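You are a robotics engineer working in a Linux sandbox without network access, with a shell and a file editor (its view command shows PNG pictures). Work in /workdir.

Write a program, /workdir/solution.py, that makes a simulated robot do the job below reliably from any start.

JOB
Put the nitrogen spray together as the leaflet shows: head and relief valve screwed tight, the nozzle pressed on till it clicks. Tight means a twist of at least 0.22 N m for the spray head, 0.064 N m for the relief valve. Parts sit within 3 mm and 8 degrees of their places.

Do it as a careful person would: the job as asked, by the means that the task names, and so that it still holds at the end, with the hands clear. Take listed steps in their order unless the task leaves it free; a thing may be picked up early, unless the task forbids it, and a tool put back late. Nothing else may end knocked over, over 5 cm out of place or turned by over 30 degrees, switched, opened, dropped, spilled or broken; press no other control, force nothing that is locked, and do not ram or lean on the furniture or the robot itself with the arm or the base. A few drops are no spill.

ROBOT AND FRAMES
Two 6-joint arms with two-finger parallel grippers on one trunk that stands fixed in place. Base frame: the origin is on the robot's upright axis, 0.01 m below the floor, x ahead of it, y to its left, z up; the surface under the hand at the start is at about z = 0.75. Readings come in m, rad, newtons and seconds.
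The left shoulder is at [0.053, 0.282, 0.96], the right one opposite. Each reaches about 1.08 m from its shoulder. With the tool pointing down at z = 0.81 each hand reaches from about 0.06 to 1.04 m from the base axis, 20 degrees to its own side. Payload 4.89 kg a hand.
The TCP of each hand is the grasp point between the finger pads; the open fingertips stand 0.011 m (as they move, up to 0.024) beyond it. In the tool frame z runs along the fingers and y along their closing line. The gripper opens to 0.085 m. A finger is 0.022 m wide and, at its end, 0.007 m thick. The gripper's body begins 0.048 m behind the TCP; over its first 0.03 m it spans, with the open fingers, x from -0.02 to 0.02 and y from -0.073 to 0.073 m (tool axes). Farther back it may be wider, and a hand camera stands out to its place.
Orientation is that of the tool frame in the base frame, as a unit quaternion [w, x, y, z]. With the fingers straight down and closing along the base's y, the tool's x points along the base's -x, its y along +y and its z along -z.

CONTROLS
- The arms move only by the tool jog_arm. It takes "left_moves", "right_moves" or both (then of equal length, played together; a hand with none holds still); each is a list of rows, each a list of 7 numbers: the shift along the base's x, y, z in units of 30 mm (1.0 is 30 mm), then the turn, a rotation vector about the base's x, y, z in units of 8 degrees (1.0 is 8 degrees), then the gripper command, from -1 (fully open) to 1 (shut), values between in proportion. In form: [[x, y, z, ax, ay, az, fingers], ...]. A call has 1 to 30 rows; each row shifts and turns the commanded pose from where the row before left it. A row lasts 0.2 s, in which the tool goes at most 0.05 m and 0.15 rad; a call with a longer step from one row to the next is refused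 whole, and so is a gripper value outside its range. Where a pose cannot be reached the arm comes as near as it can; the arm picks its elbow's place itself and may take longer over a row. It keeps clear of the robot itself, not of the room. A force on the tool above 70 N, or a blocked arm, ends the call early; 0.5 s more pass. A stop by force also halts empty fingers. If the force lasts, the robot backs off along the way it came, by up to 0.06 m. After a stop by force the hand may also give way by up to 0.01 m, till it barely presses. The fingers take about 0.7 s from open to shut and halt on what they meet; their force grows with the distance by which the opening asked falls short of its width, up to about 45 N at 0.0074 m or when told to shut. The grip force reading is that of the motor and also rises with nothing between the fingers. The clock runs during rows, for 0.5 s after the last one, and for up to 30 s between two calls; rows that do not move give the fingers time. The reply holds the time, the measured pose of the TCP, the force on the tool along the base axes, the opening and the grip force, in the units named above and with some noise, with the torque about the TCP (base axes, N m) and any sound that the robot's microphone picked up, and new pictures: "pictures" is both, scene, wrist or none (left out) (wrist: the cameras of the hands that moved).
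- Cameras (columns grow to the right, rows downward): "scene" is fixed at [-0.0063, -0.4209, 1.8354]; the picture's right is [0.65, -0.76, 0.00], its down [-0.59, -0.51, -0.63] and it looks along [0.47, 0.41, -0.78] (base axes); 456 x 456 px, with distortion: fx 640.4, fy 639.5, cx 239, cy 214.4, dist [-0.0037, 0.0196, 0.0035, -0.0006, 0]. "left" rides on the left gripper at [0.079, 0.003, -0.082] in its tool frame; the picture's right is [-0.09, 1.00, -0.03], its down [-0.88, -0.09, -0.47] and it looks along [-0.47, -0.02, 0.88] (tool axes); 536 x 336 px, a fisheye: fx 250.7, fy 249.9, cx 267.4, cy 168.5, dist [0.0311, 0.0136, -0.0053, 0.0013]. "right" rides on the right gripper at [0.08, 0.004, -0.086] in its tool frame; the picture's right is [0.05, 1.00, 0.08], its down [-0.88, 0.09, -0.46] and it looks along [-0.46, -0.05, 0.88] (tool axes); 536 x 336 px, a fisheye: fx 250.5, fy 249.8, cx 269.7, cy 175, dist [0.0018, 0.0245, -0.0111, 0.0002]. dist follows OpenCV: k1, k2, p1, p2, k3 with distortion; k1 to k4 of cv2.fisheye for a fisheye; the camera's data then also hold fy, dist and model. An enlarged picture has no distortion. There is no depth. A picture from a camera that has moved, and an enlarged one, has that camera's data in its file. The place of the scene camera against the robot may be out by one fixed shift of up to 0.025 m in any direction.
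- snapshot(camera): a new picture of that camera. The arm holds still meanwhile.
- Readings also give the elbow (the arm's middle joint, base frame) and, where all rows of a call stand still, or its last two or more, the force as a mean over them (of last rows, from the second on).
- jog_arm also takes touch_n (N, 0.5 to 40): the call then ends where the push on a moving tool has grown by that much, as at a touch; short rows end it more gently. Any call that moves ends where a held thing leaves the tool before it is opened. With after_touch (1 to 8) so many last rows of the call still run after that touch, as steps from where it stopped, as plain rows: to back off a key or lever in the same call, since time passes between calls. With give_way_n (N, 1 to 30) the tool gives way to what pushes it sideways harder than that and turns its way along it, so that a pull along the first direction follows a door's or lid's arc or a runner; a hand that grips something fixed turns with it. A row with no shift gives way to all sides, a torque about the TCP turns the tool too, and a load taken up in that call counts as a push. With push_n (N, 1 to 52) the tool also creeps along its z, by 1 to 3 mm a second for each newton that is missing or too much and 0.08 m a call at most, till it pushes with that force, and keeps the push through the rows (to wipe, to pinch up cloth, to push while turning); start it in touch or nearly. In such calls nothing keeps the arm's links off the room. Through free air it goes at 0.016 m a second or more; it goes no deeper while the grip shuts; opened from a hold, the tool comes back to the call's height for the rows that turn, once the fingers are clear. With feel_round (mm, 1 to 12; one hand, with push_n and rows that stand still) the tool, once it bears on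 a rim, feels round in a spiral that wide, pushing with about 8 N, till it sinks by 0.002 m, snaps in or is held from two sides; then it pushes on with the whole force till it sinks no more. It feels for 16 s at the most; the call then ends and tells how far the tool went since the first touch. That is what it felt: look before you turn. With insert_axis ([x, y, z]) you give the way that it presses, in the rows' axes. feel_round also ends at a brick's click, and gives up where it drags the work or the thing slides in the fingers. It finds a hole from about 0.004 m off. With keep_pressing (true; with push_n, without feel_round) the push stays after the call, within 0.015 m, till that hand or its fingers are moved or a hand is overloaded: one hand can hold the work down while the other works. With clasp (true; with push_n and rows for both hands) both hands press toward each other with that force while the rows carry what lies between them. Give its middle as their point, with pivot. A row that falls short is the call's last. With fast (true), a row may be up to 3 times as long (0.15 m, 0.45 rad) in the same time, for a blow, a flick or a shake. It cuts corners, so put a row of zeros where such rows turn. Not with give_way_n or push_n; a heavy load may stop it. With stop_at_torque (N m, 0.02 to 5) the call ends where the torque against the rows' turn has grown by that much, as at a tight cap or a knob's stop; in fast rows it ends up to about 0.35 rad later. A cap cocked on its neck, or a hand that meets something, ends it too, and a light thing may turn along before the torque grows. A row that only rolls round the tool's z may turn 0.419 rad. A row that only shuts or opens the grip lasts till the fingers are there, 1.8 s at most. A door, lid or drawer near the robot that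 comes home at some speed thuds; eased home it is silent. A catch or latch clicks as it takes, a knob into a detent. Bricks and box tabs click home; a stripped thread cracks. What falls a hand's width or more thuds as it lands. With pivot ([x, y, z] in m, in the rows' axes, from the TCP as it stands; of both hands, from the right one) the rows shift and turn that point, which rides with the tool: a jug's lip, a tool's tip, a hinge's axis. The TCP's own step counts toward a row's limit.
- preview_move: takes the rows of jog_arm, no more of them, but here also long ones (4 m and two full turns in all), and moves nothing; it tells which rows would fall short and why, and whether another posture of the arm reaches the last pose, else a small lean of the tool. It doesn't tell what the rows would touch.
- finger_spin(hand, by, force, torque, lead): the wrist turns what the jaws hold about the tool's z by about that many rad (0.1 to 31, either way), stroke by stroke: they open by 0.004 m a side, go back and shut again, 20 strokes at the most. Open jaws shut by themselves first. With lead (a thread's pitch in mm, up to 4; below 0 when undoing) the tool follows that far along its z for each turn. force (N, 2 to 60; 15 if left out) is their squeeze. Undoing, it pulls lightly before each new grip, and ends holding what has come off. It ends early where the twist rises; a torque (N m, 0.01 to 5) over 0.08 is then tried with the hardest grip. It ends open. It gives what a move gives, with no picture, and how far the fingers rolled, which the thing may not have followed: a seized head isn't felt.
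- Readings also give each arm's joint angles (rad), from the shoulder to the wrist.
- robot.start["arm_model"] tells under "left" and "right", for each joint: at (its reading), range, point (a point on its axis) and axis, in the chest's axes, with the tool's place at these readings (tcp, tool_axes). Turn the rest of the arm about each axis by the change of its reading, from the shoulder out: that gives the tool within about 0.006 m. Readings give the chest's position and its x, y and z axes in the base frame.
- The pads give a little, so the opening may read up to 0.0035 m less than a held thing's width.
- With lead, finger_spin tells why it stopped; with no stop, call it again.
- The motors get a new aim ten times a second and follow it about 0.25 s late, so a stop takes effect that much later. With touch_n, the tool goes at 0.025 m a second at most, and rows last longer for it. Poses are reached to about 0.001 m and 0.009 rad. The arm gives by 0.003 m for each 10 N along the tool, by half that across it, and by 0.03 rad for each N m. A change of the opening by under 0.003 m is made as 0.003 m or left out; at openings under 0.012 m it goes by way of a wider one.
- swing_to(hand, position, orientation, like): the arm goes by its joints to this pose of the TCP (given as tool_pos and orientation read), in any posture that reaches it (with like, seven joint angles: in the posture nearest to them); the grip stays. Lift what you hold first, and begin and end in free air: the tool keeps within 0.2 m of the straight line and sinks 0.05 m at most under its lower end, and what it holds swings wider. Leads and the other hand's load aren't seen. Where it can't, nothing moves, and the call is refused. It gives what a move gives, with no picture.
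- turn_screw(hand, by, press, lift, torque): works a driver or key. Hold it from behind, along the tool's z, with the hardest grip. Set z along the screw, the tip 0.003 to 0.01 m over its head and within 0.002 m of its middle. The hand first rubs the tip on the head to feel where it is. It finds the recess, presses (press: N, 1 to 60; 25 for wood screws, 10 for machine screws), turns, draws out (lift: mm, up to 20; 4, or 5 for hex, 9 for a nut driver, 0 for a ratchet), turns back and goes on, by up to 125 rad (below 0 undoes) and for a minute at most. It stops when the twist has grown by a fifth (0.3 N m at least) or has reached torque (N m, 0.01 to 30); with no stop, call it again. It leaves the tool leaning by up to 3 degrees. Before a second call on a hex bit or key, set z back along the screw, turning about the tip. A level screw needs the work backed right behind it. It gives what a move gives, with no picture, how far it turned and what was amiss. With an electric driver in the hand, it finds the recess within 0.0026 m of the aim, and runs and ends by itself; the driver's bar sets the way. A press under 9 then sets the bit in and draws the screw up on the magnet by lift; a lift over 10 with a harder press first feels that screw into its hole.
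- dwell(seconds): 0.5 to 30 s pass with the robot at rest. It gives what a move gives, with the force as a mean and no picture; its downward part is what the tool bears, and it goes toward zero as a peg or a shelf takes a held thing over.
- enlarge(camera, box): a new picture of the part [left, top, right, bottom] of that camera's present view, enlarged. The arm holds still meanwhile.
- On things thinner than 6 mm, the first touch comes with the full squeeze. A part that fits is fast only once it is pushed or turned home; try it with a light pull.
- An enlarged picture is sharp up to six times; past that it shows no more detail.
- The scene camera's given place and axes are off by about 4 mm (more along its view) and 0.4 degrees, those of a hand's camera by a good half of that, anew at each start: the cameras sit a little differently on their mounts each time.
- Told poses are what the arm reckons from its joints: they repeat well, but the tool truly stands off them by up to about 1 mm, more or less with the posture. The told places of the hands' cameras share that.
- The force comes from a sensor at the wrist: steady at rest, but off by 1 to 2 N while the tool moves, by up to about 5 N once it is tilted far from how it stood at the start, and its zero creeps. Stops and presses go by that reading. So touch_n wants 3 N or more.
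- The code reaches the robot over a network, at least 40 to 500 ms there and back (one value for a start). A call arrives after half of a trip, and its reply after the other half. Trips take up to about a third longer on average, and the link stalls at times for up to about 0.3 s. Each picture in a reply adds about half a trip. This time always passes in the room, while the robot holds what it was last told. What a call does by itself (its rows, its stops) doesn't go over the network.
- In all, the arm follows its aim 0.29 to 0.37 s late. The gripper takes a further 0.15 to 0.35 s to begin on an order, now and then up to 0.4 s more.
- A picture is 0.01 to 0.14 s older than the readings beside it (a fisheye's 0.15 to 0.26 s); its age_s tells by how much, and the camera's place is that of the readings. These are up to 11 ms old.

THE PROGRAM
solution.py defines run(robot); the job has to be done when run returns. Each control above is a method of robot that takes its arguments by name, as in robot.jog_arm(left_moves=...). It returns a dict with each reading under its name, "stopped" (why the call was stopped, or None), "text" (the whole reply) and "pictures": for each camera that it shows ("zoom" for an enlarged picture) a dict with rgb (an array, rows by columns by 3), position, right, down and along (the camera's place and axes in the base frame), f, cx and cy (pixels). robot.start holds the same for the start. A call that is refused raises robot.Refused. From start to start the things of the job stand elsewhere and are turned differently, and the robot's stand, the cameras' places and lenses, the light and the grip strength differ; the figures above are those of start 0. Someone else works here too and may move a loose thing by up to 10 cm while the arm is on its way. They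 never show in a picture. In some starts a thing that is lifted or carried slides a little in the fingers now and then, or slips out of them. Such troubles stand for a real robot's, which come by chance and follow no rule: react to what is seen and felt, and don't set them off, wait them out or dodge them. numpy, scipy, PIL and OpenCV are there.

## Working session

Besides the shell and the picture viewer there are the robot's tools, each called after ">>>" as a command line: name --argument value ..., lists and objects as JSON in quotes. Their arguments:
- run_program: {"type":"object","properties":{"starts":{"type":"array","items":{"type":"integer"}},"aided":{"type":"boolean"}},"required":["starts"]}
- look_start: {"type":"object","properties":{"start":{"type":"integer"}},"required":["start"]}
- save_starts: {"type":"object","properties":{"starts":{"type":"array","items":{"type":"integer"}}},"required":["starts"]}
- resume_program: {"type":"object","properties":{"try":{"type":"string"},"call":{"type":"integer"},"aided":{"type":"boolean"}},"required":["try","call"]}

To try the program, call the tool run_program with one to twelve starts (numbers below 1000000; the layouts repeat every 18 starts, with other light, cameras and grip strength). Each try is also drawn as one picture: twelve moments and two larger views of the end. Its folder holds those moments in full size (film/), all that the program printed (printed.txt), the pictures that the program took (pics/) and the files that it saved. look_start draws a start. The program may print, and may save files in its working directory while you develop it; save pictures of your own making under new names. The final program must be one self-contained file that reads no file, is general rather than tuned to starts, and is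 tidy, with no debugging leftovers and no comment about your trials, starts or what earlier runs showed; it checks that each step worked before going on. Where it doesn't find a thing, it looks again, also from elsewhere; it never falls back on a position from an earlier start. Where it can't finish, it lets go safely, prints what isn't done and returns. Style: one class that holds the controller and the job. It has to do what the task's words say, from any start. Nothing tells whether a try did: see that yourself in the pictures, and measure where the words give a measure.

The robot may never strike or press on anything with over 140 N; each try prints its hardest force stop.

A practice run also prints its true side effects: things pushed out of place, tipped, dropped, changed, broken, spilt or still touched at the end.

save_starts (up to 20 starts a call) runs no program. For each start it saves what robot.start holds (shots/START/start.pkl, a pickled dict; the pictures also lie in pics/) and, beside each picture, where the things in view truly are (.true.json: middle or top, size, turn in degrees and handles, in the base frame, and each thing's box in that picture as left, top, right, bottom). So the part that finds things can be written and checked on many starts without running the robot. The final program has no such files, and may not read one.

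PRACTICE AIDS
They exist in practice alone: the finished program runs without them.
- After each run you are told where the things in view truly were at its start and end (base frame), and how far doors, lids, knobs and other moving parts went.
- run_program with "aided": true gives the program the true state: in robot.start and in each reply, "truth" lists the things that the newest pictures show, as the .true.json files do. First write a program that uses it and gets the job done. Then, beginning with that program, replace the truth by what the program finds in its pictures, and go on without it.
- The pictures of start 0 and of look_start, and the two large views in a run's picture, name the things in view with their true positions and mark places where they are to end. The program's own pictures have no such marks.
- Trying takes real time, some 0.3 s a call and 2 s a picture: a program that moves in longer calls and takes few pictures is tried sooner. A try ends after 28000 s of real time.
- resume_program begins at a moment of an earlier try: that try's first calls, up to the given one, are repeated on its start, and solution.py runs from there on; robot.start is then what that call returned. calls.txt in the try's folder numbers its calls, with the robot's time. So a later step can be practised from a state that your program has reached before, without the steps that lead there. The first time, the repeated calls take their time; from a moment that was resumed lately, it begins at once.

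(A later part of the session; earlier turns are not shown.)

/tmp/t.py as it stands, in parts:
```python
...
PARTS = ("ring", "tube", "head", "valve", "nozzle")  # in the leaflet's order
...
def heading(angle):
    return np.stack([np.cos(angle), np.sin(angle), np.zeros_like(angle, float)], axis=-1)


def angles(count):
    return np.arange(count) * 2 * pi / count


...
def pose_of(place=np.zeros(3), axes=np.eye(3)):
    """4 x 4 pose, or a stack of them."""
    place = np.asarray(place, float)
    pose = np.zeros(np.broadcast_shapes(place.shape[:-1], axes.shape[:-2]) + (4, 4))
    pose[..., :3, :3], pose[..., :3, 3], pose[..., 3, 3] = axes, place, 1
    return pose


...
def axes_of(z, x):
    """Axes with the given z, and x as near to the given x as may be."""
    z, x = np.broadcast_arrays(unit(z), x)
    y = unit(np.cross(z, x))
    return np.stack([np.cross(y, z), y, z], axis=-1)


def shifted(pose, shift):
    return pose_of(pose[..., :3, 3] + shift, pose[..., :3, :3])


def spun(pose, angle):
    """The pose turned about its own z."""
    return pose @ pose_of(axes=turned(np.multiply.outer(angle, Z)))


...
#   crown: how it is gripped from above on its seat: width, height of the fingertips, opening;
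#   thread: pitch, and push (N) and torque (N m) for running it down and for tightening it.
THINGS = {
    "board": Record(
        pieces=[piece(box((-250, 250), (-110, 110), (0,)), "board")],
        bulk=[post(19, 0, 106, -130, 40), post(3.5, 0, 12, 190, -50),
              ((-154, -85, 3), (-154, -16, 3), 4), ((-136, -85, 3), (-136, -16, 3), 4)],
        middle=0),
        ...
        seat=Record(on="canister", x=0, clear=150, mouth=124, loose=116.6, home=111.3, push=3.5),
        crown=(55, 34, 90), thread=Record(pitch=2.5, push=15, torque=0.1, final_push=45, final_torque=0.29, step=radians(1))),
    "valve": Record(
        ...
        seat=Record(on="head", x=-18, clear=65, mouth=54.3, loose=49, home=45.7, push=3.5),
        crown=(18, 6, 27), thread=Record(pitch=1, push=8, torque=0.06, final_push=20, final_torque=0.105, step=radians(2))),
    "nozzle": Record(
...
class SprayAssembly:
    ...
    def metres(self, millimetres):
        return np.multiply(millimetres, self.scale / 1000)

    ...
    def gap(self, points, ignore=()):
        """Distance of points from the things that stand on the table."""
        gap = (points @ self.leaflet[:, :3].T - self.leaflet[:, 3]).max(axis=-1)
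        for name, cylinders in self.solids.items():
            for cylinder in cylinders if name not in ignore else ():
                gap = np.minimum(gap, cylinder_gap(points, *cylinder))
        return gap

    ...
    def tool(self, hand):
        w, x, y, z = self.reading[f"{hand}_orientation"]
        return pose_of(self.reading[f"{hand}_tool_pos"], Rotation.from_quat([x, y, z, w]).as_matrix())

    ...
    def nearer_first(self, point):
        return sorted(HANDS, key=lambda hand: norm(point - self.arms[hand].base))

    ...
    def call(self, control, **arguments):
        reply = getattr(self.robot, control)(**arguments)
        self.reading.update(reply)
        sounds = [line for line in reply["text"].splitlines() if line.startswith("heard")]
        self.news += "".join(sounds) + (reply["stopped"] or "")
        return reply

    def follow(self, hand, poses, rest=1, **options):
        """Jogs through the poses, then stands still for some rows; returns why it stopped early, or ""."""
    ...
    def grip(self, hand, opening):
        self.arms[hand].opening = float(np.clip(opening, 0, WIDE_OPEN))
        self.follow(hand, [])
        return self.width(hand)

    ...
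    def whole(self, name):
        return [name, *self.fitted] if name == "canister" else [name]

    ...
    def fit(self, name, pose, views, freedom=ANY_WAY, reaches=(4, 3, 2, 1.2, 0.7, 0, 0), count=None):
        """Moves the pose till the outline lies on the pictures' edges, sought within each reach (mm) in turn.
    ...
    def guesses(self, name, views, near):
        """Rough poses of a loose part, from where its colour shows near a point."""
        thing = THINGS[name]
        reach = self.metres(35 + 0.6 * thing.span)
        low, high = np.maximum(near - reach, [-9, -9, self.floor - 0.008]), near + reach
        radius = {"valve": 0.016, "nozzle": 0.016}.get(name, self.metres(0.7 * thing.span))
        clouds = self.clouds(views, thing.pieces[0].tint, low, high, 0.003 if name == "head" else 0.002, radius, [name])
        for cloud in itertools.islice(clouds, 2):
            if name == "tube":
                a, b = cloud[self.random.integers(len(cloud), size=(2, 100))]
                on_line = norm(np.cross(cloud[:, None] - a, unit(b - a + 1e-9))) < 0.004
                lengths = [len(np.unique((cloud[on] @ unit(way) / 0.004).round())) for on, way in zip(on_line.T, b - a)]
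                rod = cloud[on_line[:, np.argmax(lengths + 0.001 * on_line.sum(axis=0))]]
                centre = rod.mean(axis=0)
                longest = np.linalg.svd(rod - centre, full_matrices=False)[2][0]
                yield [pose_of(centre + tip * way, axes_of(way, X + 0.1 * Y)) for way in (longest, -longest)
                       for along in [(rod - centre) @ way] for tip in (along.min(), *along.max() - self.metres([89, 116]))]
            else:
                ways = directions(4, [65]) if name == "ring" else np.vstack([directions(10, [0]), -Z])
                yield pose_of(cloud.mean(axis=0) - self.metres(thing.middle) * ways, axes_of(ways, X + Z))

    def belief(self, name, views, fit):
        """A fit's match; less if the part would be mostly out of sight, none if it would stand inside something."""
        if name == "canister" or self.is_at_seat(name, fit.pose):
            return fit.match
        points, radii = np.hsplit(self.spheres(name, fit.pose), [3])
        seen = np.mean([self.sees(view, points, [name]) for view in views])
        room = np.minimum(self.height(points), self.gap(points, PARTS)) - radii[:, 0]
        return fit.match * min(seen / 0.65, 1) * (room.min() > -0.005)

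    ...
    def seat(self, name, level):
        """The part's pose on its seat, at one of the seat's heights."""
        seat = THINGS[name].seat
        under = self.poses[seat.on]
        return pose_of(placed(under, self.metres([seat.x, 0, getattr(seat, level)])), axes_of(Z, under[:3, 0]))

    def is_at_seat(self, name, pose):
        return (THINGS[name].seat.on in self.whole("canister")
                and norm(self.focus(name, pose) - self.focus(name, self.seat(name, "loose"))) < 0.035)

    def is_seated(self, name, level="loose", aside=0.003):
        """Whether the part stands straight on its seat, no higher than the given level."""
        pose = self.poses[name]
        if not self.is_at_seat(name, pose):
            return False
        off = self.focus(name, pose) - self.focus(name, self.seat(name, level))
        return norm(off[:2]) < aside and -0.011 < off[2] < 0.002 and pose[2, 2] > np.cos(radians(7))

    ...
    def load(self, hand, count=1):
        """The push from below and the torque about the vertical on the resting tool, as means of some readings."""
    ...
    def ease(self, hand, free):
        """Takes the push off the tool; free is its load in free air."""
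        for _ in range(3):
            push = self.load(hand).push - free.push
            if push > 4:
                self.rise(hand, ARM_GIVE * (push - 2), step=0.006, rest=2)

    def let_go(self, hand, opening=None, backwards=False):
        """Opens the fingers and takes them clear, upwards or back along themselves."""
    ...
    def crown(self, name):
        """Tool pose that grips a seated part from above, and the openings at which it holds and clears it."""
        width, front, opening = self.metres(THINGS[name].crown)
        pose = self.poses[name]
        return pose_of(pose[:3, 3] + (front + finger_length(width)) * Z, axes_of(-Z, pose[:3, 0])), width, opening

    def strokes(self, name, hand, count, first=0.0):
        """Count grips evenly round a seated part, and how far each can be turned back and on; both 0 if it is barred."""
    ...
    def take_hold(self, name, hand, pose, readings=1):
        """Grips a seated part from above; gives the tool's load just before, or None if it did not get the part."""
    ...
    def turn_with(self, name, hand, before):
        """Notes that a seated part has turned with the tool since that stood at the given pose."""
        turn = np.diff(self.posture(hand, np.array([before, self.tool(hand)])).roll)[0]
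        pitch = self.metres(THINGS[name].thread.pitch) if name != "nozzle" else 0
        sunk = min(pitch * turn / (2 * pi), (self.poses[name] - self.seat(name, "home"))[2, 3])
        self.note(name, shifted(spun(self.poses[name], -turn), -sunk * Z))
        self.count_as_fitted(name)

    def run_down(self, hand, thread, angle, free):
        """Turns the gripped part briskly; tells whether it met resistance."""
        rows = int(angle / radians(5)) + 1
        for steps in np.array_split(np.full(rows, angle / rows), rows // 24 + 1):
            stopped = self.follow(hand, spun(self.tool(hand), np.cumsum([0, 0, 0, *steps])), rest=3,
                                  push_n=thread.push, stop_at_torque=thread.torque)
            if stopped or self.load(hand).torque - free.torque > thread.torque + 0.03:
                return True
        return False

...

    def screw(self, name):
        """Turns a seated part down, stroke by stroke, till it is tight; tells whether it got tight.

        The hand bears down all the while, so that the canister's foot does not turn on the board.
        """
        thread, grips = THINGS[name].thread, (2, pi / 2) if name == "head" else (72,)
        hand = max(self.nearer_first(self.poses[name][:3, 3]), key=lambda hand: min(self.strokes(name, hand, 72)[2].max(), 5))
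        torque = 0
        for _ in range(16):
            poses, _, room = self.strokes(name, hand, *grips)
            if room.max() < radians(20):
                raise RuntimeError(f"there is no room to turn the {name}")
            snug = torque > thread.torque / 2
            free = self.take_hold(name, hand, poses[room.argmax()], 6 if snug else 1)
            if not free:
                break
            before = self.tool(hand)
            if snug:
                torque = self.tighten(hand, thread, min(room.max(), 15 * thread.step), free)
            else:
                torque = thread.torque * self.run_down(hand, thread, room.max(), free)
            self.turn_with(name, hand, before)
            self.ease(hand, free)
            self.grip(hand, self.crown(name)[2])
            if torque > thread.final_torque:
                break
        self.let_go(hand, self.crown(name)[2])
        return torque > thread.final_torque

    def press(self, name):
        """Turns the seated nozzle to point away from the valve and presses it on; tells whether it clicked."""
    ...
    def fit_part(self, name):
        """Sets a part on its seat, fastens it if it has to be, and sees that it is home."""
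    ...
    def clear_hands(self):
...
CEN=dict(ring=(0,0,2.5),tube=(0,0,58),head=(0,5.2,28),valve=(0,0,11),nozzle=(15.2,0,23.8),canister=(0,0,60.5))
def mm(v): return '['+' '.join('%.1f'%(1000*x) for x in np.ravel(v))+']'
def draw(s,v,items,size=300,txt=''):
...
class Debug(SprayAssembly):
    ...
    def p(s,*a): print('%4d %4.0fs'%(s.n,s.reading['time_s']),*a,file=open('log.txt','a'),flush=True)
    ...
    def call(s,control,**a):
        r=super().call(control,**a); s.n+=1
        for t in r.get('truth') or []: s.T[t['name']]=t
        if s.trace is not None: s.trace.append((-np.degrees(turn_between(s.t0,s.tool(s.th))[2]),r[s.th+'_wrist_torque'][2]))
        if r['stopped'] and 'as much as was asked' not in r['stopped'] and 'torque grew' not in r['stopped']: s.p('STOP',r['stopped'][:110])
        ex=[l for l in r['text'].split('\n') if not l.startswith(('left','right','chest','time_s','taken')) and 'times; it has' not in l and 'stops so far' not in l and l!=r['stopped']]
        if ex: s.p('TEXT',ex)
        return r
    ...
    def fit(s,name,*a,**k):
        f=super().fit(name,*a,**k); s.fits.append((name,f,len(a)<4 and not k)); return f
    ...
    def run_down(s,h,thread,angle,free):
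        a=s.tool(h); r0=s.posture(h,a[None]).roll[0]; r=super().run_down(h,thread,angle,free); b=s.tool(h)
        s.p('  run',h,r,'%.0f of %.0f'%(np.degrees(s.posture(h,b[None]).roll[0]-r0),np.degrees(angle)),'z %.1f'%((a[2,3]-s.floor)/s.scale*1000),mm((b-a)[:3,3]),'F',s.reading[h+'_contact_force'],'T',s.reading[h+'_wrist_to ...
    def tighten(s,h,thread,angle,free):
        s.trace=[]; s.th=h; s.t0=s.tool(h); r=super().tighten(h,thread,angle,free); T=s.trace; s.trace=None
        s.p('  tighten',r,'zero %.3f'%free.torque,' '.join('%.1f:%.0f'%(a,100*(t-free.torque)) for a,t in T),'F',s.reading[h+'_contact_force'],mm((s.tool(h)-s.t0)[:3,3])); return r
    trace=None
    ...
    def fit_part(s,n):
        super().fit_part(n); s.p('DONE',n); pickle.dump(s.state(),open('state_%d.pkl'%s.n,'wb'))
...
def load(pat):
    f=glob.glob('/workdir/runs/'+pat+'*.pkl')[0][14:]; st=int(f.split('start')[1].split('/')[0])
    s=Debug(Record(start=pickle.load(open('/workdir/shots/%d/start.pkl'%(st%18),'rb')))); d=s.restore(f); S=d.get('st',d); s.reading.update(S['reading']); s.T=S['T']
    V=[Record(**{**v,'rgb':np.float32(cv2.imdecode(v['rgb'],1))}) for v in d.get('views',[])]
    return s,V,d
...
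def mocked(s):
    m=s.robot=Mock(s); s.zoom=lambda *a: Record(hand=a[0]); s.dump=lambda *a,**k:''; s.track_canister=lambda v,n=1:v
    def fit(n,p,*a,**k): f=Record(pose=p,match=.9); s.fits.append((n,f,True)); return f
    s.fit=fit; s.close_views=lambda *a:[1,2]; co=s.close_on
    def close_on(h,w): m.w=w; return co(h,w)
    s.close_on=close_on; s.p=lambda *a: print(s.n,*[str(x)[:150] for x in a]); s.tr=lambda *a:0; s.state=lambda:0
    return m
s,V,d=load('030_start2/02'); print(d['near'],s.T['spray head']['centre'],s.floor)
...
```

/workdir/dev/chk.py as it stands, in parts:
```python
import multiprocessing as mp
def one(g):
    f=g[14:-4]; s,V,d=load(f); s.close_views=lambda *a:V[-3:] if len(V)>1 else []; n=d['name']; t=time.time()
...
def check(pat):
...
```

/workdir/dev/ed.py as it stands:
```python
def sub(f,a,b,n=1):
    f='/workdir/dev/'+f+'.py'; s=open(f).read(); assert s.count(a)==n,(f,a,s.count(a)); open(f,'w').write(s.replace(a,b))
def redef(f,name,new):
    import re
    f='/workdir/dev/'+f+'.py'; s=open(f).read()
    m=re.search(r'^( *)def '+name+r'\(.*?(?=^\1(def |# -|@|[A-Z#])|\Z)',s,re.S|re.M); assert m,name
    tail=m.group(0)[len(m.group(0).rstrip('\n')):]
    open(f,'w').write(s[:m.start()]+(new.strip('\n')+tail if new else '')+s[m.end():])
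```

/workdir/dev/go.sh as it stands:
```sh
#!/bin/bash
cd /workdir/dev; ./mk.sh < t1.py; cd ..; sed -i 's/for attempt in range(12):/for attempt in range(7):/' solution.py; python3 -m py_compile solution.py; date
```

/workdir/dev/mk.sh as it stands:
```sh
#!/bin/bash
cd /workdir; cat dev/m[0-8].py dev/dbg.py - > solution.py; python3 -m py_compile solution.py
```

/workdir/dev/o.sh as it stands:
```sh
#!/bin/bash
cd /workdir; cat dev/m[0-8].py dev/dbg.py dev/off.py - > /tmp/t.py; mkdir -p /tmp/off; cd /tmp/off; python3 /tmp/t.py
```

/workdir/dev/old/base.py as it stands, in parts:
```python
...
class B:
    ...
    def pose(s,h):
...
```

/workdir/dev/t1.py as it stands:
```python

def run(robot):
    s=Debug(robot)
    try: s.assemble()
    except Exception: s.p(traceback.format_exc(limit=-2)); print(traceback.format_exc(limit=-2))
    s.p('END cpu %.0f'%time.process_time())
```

View /workdir/view/a.png

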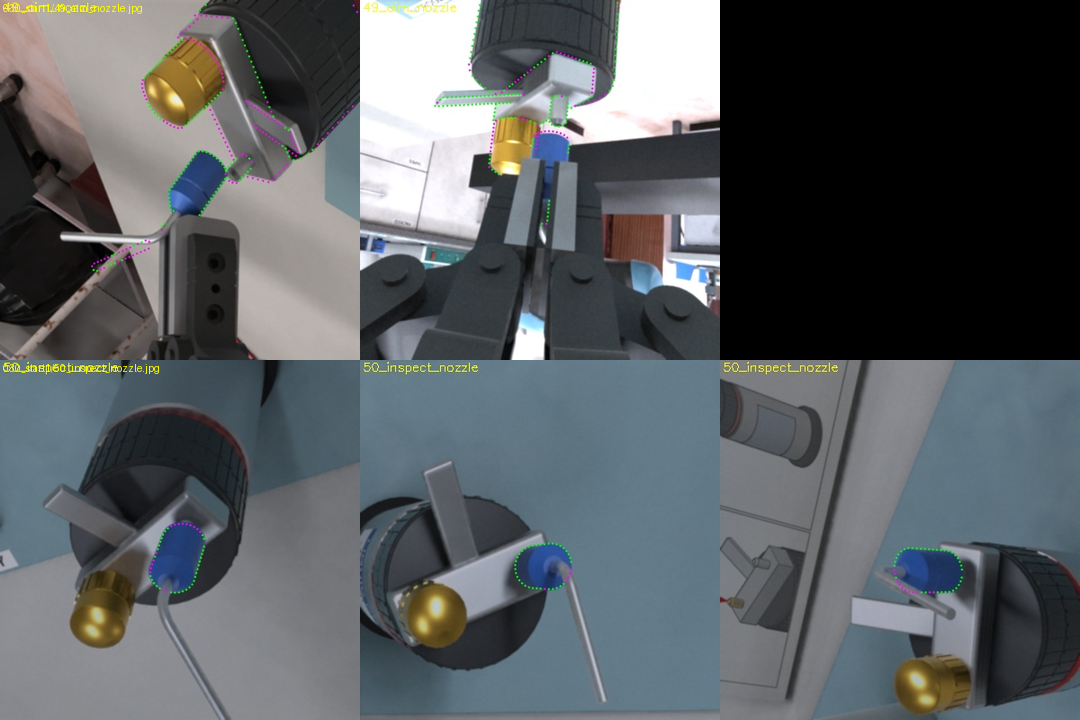

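View /workdir/view/b.png

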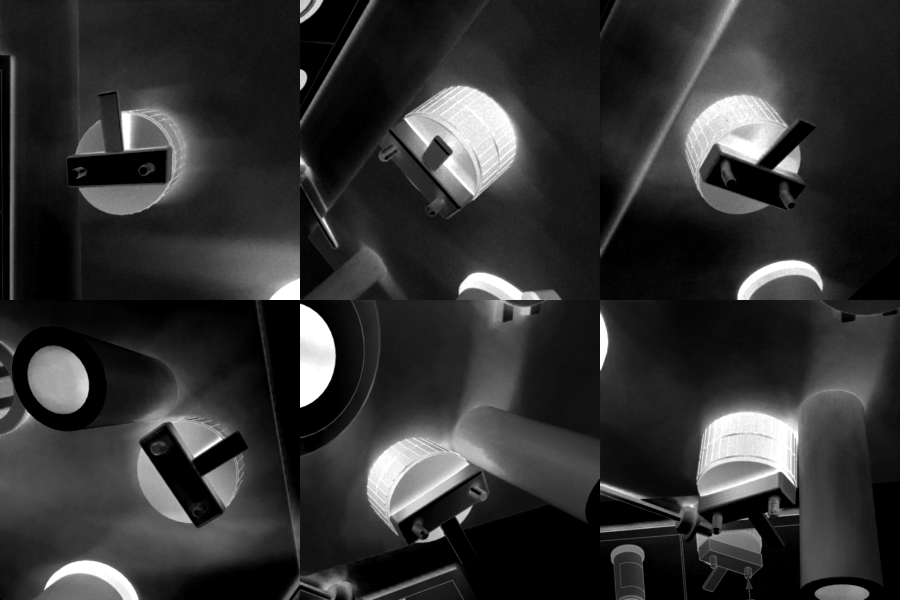

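```bash
cd /workdir/dev && python3 - <<'E'
from ed import *
sub('m2','''        if name == "canister" or self.is_at_seat(name, fit.pose):''','''        if name == "canister" or self.is_at_seat(name, fit.pose):''')
sub('m2','self.gap(points, PARTS)) - radii[:, 0]','self.gap(points, set(PARTS) - set(self.fitted))) - radii[:, 0]')
sub('m4','''        return (THINGS[name].seat.on in self.whole("canister")
''','''        return (THINGS[name].seat.on in self.whole("canister") and pose[2, 2] > 0.8
''')
sub('m4','np.cos(radians(7))','np.cos(radians(12))')
sub('m2','''                yield pose_of(cloud.mean(axis=0) - self.metres(thing.middle) * ways, axes_of(ways, X + Z))
''','''                poses = pose_of(cloud.mean(axis=0) - self.metres(thing.middle) * ways, axes_of(ways, X + Z))
                if name == "head":
                    level = max(self.floor - poses[0, 2, 3], 0) * Z
                    poses = np.concatenate([poses, shifted(poses[0], level + 0.011 * heading(angles(6)))])
                yield poses
''')
redef('m5','tighten','''
    def tighten(self, hand, thread, angle, free, margin):
        """Turns the gripped part in small steps till it bears the torque wanted, with a margin; gives what it bore."""
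        self.follow(hand, [], rest=5, push_n=thread.final_push)
        torques, borne = [0, 0], 0
        for _ in range(int(angle / thread.step)):
            self.follow(hand, [spun(self.tool(hand), thread.step)], rest=0, push_n=thread.final_push)
            torques.append(self.load(hand).torque - free.torque)
            borne = max(borne, np.mean(torques[-3:]))
            if borne > thread.tight + margin:
                break
        return borne
''')
redef('m5','screw','''
    def screw(self, name):
        """Turns a seated part down, stroke by stroke, till it is tight; tells whether it got tight.

        The hand bears down all the while, so that the canister's foot does not turn on the board.
        """
        thread, grips = THINGS[name].thread, (2, pi / 2) if name == "head" else (72,)
        hand = max(self.nearer_first(self.poses[name][:3, 3]), key=lambda hand: min(self.strokes(name, hand, 72)[2].max(), 5))
        snug, tight, margin = False, False, 0.06
        for _ in range(16):
            poses, _, room = self.strokes(name, hand, *grips)
            if room.max() < radians(20):
                raise RuntimeError(f"there is no room to turn the {name}")
            free = self.take_hold(name, hand, poses[room.argmax()], 6 if snug else 1)
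            if not free:
                break
            before = self.tool(hand)
            if snug:
                borne = self.tighten(hand, thread, min(room.max(), 12 * thread.step), free, margin)
                snug, tight, margin = borne > thread.tight / 2, borne > thread.tight + margin, max(0.6 * margin, 0.02)
            else:
                snug = self.run_down(hand, thread, room.max(), free)
            self.turn_with(name, hand, before)
            self.ease(hand, free)
            self.grip(hand, self.crown(name)[2])
            if tight:
                break
        self.let_go(hand, self.crown(name)[2])
        return tight
''')
sub('m0','torque=0.1, final_push=45, final_torque=0.29, step=radians(1))','snug=0.1, final_push=45, step=radians(1), tight=0.22)')
sub('m0','torque=0.06, final_push=20, final_torque=0.105, step=radians(2))','snug=0.06, final_push=11, step=radians(2), tight=0.064)')
sub('m0','#   thread: pitch, and push (N) and torque (N m) for running it down and for tightening it.','#   thread: pitch; push (N) and last torque (N m) for running it down; push, step and torque for tightening it.')
sub('m5','stop_at_torque=thread.torque)','stop_at_torque=thread.snug)')
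sub('m5','> thread.torque + 0.03','> thread.snug + 0.04')
sub('dbg','def tighten(s,h,thread,angle,free):','def tighten(s,h,thread,angle,free,m):')
sub('dbg','super().tighten(h,thread,angle,free)','super().tighten(h,thread,angle,free,m)')
sub('dbg',"""s.p('  tighten',r,'zero %.3f'%free.torque,' '.join('%.1f:%.0f'%(a,100*(t-free.torque)) for a,t in T),""","""s.p('  tighten %.3f'%r,'zero %.3f'%free.torque,' '.join('%.0f'%(100*(t-free.torque)) for a,t in T),'%.0fdeg'%T[-1][0],""")
sub('dbg',"r=super().call(control,**a); s.n+=1\n","r=super().call(control,**a); s.n+=1\n        if s.n==LIMIT: raise RuntimeError('TEST LIMIT')\n")
sub('dbg',"def mm(v)","LIMIT=760\ndef mm(v)")
E
(cat chk.py; echo "check('030_start2/02*inspect*.pkl'); print(one('/workdir/runs/030_start2/02_inspect_head.pkl'),one('/workdir/runs/030_start1/50_inspect_nozzle.pkl'))") | OMP_NUM_THREADS=1 ./o.sh 2>&1 | tail -30; cd ..;  grep -v -E "_track|tighten|  run|TRUE|DONE" runs/030_start3/log.txt | sed -n '9,200p' | cut -c1-150; echo;  grep -v -E "_track|tighten|  run|TRUE|DONE" runs/030_start4/log.txt | sed -n '9,200p' | cut -c1-150
```

```text
1 cases
('030_start2/02_inspect_head', True, 'True', np.float64(0.8), np.float64(0.81), 1.6) ('030_start1/50_inspect_nozzle', True, 'True', np.float64(2.1), np.float64(0.78), 1.4)
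  82  228s 07_pick_ring True right tilt 90 cam -0.0 open 28 m 0.98 moved [-0.2 0.0 0.0] w 0.0103 41.7
  87  238s 08_aim_ring None can [0.71, 0.49, 0.99] [-0.3 0.2] part [0.9] [-0.3 -0.3 0.5] 0.9deg
  96  256s   touch ring [0.6 0.9 15.1]
 105  278s 09_inspect_ring True m 0.87 alt 0.00 at [ 0.785 -0.004  0.855] ax [-0. -0.  1.] err [-0.0 0.6 -0.4] tilt 0
 105  278s MOUNTED ring [1.1 -0.4 -0.0] cpu 10
 113  303s 10_pick_tube True left tilt -0 cam -1.0 open 30 m 0.96 moved [0.3 -0.5 0.0] w 0.0124 41.6
 116  319s   touch tube [-100.0 -32.7 -20.6]
 118  322s put down tube [ 0.6838 -0.0368  0.7526]
 124  338s 11_inspect_tube True m 0.89 alt 0.00 at [ 0.684 -0.036  0.753] ax [0.   0.99 0.12] err [0.4 0.2 0.1] tilt 83
 131  356s 12_pick_tube True left tilt 48 cam -0.7 open 30 m 0.92 moved [-0.2 0.2 0.0] w 0.0129 41.4
 136  370s 13_aim_tube None can [0.9, 0.89, 0.94] [0.2 0.0] part [0.92] [-0.8 0.1 0.1] 2.2deg
 145  391s   touch tube [-0.8 0.1 0.5]
 154  413s 14_inspect_tube True m 0.64 alt 0.00 at [ 0.787 -0.001  0.774] ax [-0.03 -0.03  1.  ] err [2.3 2.2 1.2] tilt 0
 154  413s MOUNTED tube [-0.0 0.3 0.9] cpu 12
 162  438s 15_pick_head True left tilt 90 cam -0.0 open 73 m 0.80 moved [-0.0 -0.5 0.0] w 0.0547 41.6
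 167  450s 16_aim_head None can [0.65, 0.56, 0.79] [-0.4 1.2] part [0.72] [0.5 -0.2 -0.6] 0.5deg
 170  458s   touch head [-0.1 0.1 6.2]
 175  468s 17_aim_head None can [0.64, 0.54, 0.8] [0.7 -0.8] part [0.64] [-0.1 0.0 0.9] 0.7deg
 184  486s   touch head [-0.8 0.4 -1.1]
 193  510s 18_inspect_head True m 0.76 alt 0.00 at [ 0.784 -0.003  0.866] ax [-0.   -0.01  1.  ] err [0.9 0.5 0.5] tilt 0
 193  510s MOUNTED head [0.0 0.0 -1.3] cpu 13
 720 1362s 29_inspect_head True m 0.71 alt 0.00 at [0.799 0.005 0.861] ax [-0.   -0.01  1.  ] err [0.3 0.5 0.9] tilt 0
 720 1362s HOME head True [0.0 0.0 -0.6] -152.8
 728 1387s 30_pick_valve True left tilt 48 cam -0.7 open 36 m 0.70 moved [3.3 1.7 0.0] w 0.0177 41.7
 733 1404s 31_aim_valve None can [0.51, 0.64, 0.73] [-0.3 0.2] part [0.72] [-1.5 0.3 0.7] 6.2deg
 742 1421s   touch valve [-0.1 -0.6 6.1]
 747 1427s 32_aim_valve None can [0.55, 0.69, 0.73] [0.1 0.2] part [0.75] [0.6 0.7 0.1] 1.3deg
 756 1444s   touch valve [0.2 0.6 6.0]
 759 1449s   touch valve [0.2 0.3 6.1]
 767 1462s   touch valve [-1.0 -0.6 6.0]
 775 1475s   touch valve [-0.8 -1.6 6.0]
 778 1481s   touch valve [1.0 -0.3 -0.1]
 787 1502s 33_inspect_valve True m 0.83 alt 0.00 at [ 0.815 -0.003  0.909] ax [ 0.01 -0.    1.  ] err [0.6 1.2 0.3] tilt 0
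 787 1502s MOUNTED valve [-0.2 -0.0 -0.5] cpu 18
 863 1703s 38_inspect_valve True m 0.82 alt 0.00 at [ 0.815 -0.002  0.907] ax [ 0.01 -0.    1.  ] err [0.0 0.5 1.0] tilt 0
 863 1703s HOME valve True [-0.2 -0.3 0.4] 176.1
 871 1728s 39_pick_nozzle True left tilt 35 cam -0.8 open 31 m 0.77 moved [4.0 2.3 0.0] w 0.0129 41.1
 877 1744s 40_aim_nozzle None can [0.52, 0.68, 0.77] [0.3 0.3] part [0.61] [-0.8 -0.1 0.8] 1.8deg
 882 1756s   touch nozzle [0.0 -0.3 -1.2]
 892 1781s 41_inspect_nozzle True m 0.84 alt 0.00 at [0.784 0.016 0.912] ax [0.01 0.   1.  ] err [0.5 0.7 0.8] tilt 1
 892 1781s MOUNTED nozzle [-0.0 -0.4 -1.1] cpu 21
 892 1781s press: off 8
 902 1808s TEXT ['heard: snap']
 906 1816s pressed True
 912 1829s 43_inspect_nozzle True m 0.87 alt 0.00 at [0.784 0.016 0.907] ax [ 0.01 -0.01  1.  ] err [0.4 0.6 0.5] tilt 1
 912 1829s HOME nozzle True [0.0 -0.3 0.1] -0.1
 913 1836s END cpu 22

  81  229s 07_pick_ring True right tilt 90 cam -0.0 open 28 m 0.99 moved [-0.1 0.2 0.0] w 0.01 42.1
  86  240s 08_aim_ring None can [0.72, 0.47, 1.0] [-0.1 0.2] part [0.97] [0.8 -0.4 0.6] 1.0deg
  95  256s   touch ring [-0.6 0.1 13.6]
 104  277s 09_inspect_ring True m 0.83 alt 0.00 at [ 0.783 -0.029  0.842] ax [ 0. -0.  1.] err [0.5 0.1 -0.5] tilt 0
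 104  277s MOUNTED ring [1.0 -0.8 0.0] cpu 10
 112  301s 10_pick_tube True left tilt 35 cam -0.8 open 30 m 0.93 moved [1.7 0.6 0.0] w 0.012 41.5
 117  313s 11_aim_tube None can [0.85, 0.66, 0.93] [-0.6 -0.2] part [0.93] [-2.3 -0.7 3.3] 13.2deg
 124  332s   touch tube [0.4 -0.3 0.3]
 133  353s 12_inspect_tube True m 0.72 alt 0.00 at [ 0.781 -0.03   0.767] ax [0.01 0.02 1.  ] err [-0.2 0.0 0.4] tilt 0
 133  353s MOUNTED tube [0.0 0.0 0.6] cpu 11
 140  369s 13_pick_head True right tilt 90 cam -0.0 open 69 m 0.70 moved [-0.1 -0.2 0.0] w 0.0516 42.1
 145  380s 14_aim_head None can [0.6, 0.78, 0.56] [-0.6 0.7] part [0.72] [0.0 0.5 0.8] 0.5deg
 149  390s   touch head [0.3 -0.3 -0.6]
 158  411s 15_inspect_head True m 0.69 alt 0.00 at [ 0.782 -0.028  0.853] ax [ 0.01 -0.    1.  ] err [0.4 0.3 0.7] tilt 0
 158  411s MOUNTED head [0.0 0.0 0.0] cpu 12
1085 1736s 32_inspect_head True m 0.75 alt 0.00 at [ 0.808 -0.015  0.848] ax [ 0.01 -0.    1.  ] err [-0.2 0.2 0.4] tilt 0
1085 1736s MOUNTED head [0.0 0.0 -5.3] cpu 17
2311 3381s 49_inspect_head True m 0.74 alt 0.00 at [ 0.836 -0.002  0.848] ax [ 0. -0.  1.] err [-0.1 0.5 0.6] tilt 0
2311 3381s MOUNTED head [0.0 0.0 -5.1] cpu 22
2690 3893s no route right [ 0.55 -0.55  1.12] [0.0174 0.1531]
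2691 3898s END cpu 25
```

```bash
cd /workdir && for s in 1 3 4; do grep -E "tighten|  run" runs/030_start$s/log.txt | sed -E 's/-?[0-9]+\.[0-9]:(-?[0-9]+)/\1/g' | awk '/tighten/{c++; if(c>2) next} /  run/{c=0} {print}' | sed -E 's/(.{150}).* (F \[.*)/\1 ... \2/' | head -14 | cut -c1-220; echo; done
```

```text
 240  539s   run left False 230 of 230 z 170.4 [0.0 -0.2 -1.5] F [-2.6, 1.5, 14.6] T [0.25, 0.4, 0.02] w 0.0512
 252  571s   run left False 180 of 180 z 168.9 [0.0 -0.6 -1.1] F [-1.9, 2.3, 14.5] T [-0.18, 0.39, 0.0] w 0.0512
 261  600s   run left False 180 of 180 z 168.1 [0.7 -0.4 -1.2] F [-0.8, 0.7, 15.7] T [-0.14, 0.04, 0.02] w 0.0512
 271  624s   run left True 79 of 180 z 166.3 [0.2 0.0 -0.5] F [0.7, 0.9, 1.5] T [0.05, -0.07, -0.04] w 0.0512
 345  710s   tighten 0.20666666666666667 zero -0.013 4 13 28 32 17 8 3 3 30 18 11 6 3 42 21 12 6 4 36 19 10 6 3 32 18 10 6 3 41 22 11 7 4 41 22 13 8 5 ... F [1.2, 1.2, 44.8] [2.5 -1.2 -2.4]
 427  801s   tighten 0.23500000000000001 zero -0.018 -0 36 19 13 9 5 34 20 11 8 5 37 21 14 9 6 38 22 14 10 7 39 22 13 9 5 43 24 15 11 8 35 20 12 9 6 3 ... F [0.0, -0.5, 44.5] [2.1 -1.0 -3.6]
 579 1067s   run left False 325 of 325 z 192.4 [0.3 0.2 -1.3] F [1.9, 0.3, 7.1] T [0.05, 0.11, 0.02] w 0.0168
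 592 1108s   run left False 324 of 325 z 190.5 [1.3 0.4 -0.6] F [3.1, 0.3, 8.4] T [-0.11, 0.17, 0.0] w 0.0168
 604 1148s   run left False 325 of 325 z 190.3 [0.0 0.0 -0.8] F [1.3, -0.8, 6.3] T [0.02, 0.13, 0.01] w 0.0168
 615 1183s   run left True 238 of 330 z 189.0 [-0.5 0.3 -0.9] F [1.0, -0.1, 1.2] T [-0.02, 0.15, -0.07] w 0.0168
 644 1223s   tighten 0.02666666666666667 zero -0.013 2 7 3 7 5 7 8 6 4 4 -1 4 0 -1 4 2 1 F [-0.4, -0.3, 18.2] [0.9 -0.4 -4.2]
 658 1242s   run left True 1 of 325 z 188.7 [0.0 0.0 0.0] F [1.1, 0.1, 0.6] T [-0.02, 0.12, -0.12] w 0.0168
 716 1307s   tighten 0.043333333333333335 zero -0.010 1 9 10 10 9 10 12 8 5 3 2 16 9 5 5 4 15 8 5 3 3 14 7 5 4 3 12 7 5 4 3 11 7 4 3 1 8 5 6 4 3 F [-0.6, -0.2, 19.5] [1.4 0.0 -3.1]
 781 1379s   tighten 0.011666666666666667 zero -0.002 3 12 6 4 3 2 15 7 3 1 1 13 7 4 3 2 15 7 4 4 3 16 8 6 4 2 15 8 4 3 2 13 8 5 3 3 12 8 5 4 3 11 6 4 ... F [-0.3, -0.1, 19.7] [1.4 0.3 -4.5]

 203  546s   run right False 245 of 245 z 169.8 [-0.1 -0.6 -1.6] F [-3.1, -2.6, 13.8] T [0.18, 0.58, 0.03] w 0.0541
 212  576s   run right False 175 of 175 z 167.3 [-0.6 -0.2 -0.8] F [-2.3, -2.3, 15.1] T [0.15, 0.63, 0.01] w 0.0541
 222  609s   run right False 180 of 180 z 166.4 [-0.7 -0.1 -1.4] F [-4.5, -1.8, 13.8] T [-0.07, 0.27, 0.0] w 0.0541
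 230  632s   run right True 75 of 185 z 165.3 [1.0 -0.8 -0.5] F [0.8, -1.2, 1.2] T [0.06, -0.14, -0.1] w 0.0541
 306  746s   tighten 0.2833333333333333 zero -0.023 5 25 38 18 9 5 4 37 18 3 1 1 38 18 9 6 3 36 19 12 6 3 36 17 9 6 4 37 21 12 5 3 37 19 10 6 3 37 18  ... F [1.3, -0.2, 44.8] [2.1 0.4 -1.4]
 384  860s   tighten 0.21333333333333335 zero -0.010 2 24 34 17 10 7 4 36 20 9 5 1 35 20 18 10 6 35 18 10 6 4 36 21 11 7 4 54 29 17 10 6 39 19 11 5 2  ... F [1.0, -0.2, 44.3] [1.9 1.1 -2.1]
 797 1545s   run right False 330 of 330 z 189.5 [0.1 0.4 -1.0] F [-1.0, -1.5, 9.3] T [0.14, 0.16, -0.01] w 0.0177
 810 1591s   run right False 330 of 330 z 188.4 [0.5 -0.2 -1.2] F [-1.0, -1.5, 7.3] T [-0.06, 0.04, -0.01] w 0.0177
 821 1629s   run right True 218 of 330 z 188.0 [-0.3 0.2 -1.0] F [0.5, -0.4, 2.3] T [0.1, 0.05, -0.11] w 0.0177
 852 1682s   tighten inf zero -0.023 -1 7 -2 2 6 5 7 10 7 7 7 7 8 18 13 11 12 10 F [-0.4, -1.4, 20.1] [0.1 0.3 -1.7]

 166  440s   run right False 195 of 195 z 173.3 [0.1 0.6 -1.5] F [-0.5, -2.1, 15.1] T [0.18, 0.37, 0.01] w 0.05
 175  469s   run right False 180 of 180 z 171.2 [0.8 0.4 -1.3] F [-1.9, -1.5, 16.6] T [-0.03, 0.3, 0.02] w 0.05
 184  500s   run right False 180 of 180 z 170.9 [0.3 0.3 -1.4] F [1.2, -0.2, 14.2] T [-0.02, 0.28, 0.0] w 0.05
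 193  531s   run right False 180 of 180 z 168.6 [1.6 0.8 -0.8] F [0.1, -0.1, 15.5] T [-0.37, -0.16, 0.0] w 0.05
 201  553s   run right True 69 of 180 z 168.0 [0.6 1.1 -0.3] F [0.5, -0.2, 0.3] T [0.12, -0.07, -0.04] w 0.05
 277  657s   tighten 0.16833333333333333 zero -0.008 -6 28 39 16 8 4 2 32 13 7 4 3 32 15 6 4 2 32 15 7 4 3 32 15 6 3 2 33 15 8 4 2 30 14 7 4 2 34 16 9 ... F [0.4, 0.2, 45.4] [2.7 0.9 -2.1]
 354  759s   tighten 0.19666666666666668 zero -0.013 0 23 43 20 8 5 1 36 15 6 2 0 32 15 8 4 2 35 13 6 4 1 33 17 9 5 2 36 14 6 3 1 31 16 7 4 2 33 15 8  ... F [0.0, -1.2, 45.2] [2.4 1.1 -1.3]
1092 1752s   run right True 0 of 320 z 166.6 [0.3 -0.3 0.0] F [1.1, -0.5, 1.7] T [-0.05, -0.04, -0.06] w 0.05
1172 1857s   tighten 0.22500000000000003 zero -0.032 -2 36 19 10 4 1 30 16 8 4 3 37 17 8 4 2 35 19 9 5 2 35 15 9 3 2 36 19 11 4 2 38 16 7 4 2 34 19 10 ... F [0.2, -0.7, 45.8] [2.0 0.7 -1.5]
1254 1966s   tighten 0.21 zero -0.033 3 29 14 8 4 4 37 21 11 6 3 34 18 11 6 4 34 19 8 5 2 34 19 10 6 3 42 21 9 6 3 37 18 10 6 2 34 17 7 3 2 44 24 11 6 ... F [0.6, -0.4, 45.3] [2.3 0.7 -2.2]
2319 3398s   run right True -0 of 295 z 167.1 [0.0 -0.3 -0.1] F [1.1, -0.3, 2.5] T [-0.06, -0.01, -0.05] w 0.05
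2387 3487s   tighten 0.15833333333333333 zero -0.015 -2 20 50 22 12 6 4 34 16 6 2 2 34 18 10 4 2 38 16 8 4 2 36 16 6 4 2 34 16 8 4 2 38 18 8 4 2 29 52 ... F [0.5, 0.4, 44.3] [1.4 0.3 -3.0]
2461 3585s   tighten 0.21 zero -0.010 -3 13 39 20 8 5 3 33 16 7 4 2 34 17 7 3 2 31 17 9 4 2 42 20 10 5 2 33 18 9 5 3 37 17 8 4 2 43 23 11 5 4 36 18 9  ... F [0.3, -0.7, 45.1] [1.1 0.0 -2.2]
```

```bash
cd /workdir/dev && ./o.sh <<'E' 2>&1 | cut -c1-160 | grep -E "tighten|DONE|Error|line"
s,V,d=load('026_start0/07_pick'); m=mocked(s)
for n in ('ring','tube','head','valve'): m.turn=0; s.fit_part(n)
s.clear_hands()
E
./go.sh
```

```text
14 DONE ring
29 DONE tube
108   tighten 0.231 zero 0.000 1 3 5 7 9 11 13 15 17 19 21 23 25 12deg F [0, 0, 45] [0.0 0.0 0.0]
124   tighten 0.291 zero 0.000 25 27 29 31 3deg F [0, 0, 45] [0.0 0.0 0.0]
128 DONE head
184   tighten 0.167 zero 0.000 9 13 17 21 6deg F [0, 0, 11] [0.0 0.0 0.0]
188 DONE valve
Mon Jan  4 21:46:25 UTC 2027
```

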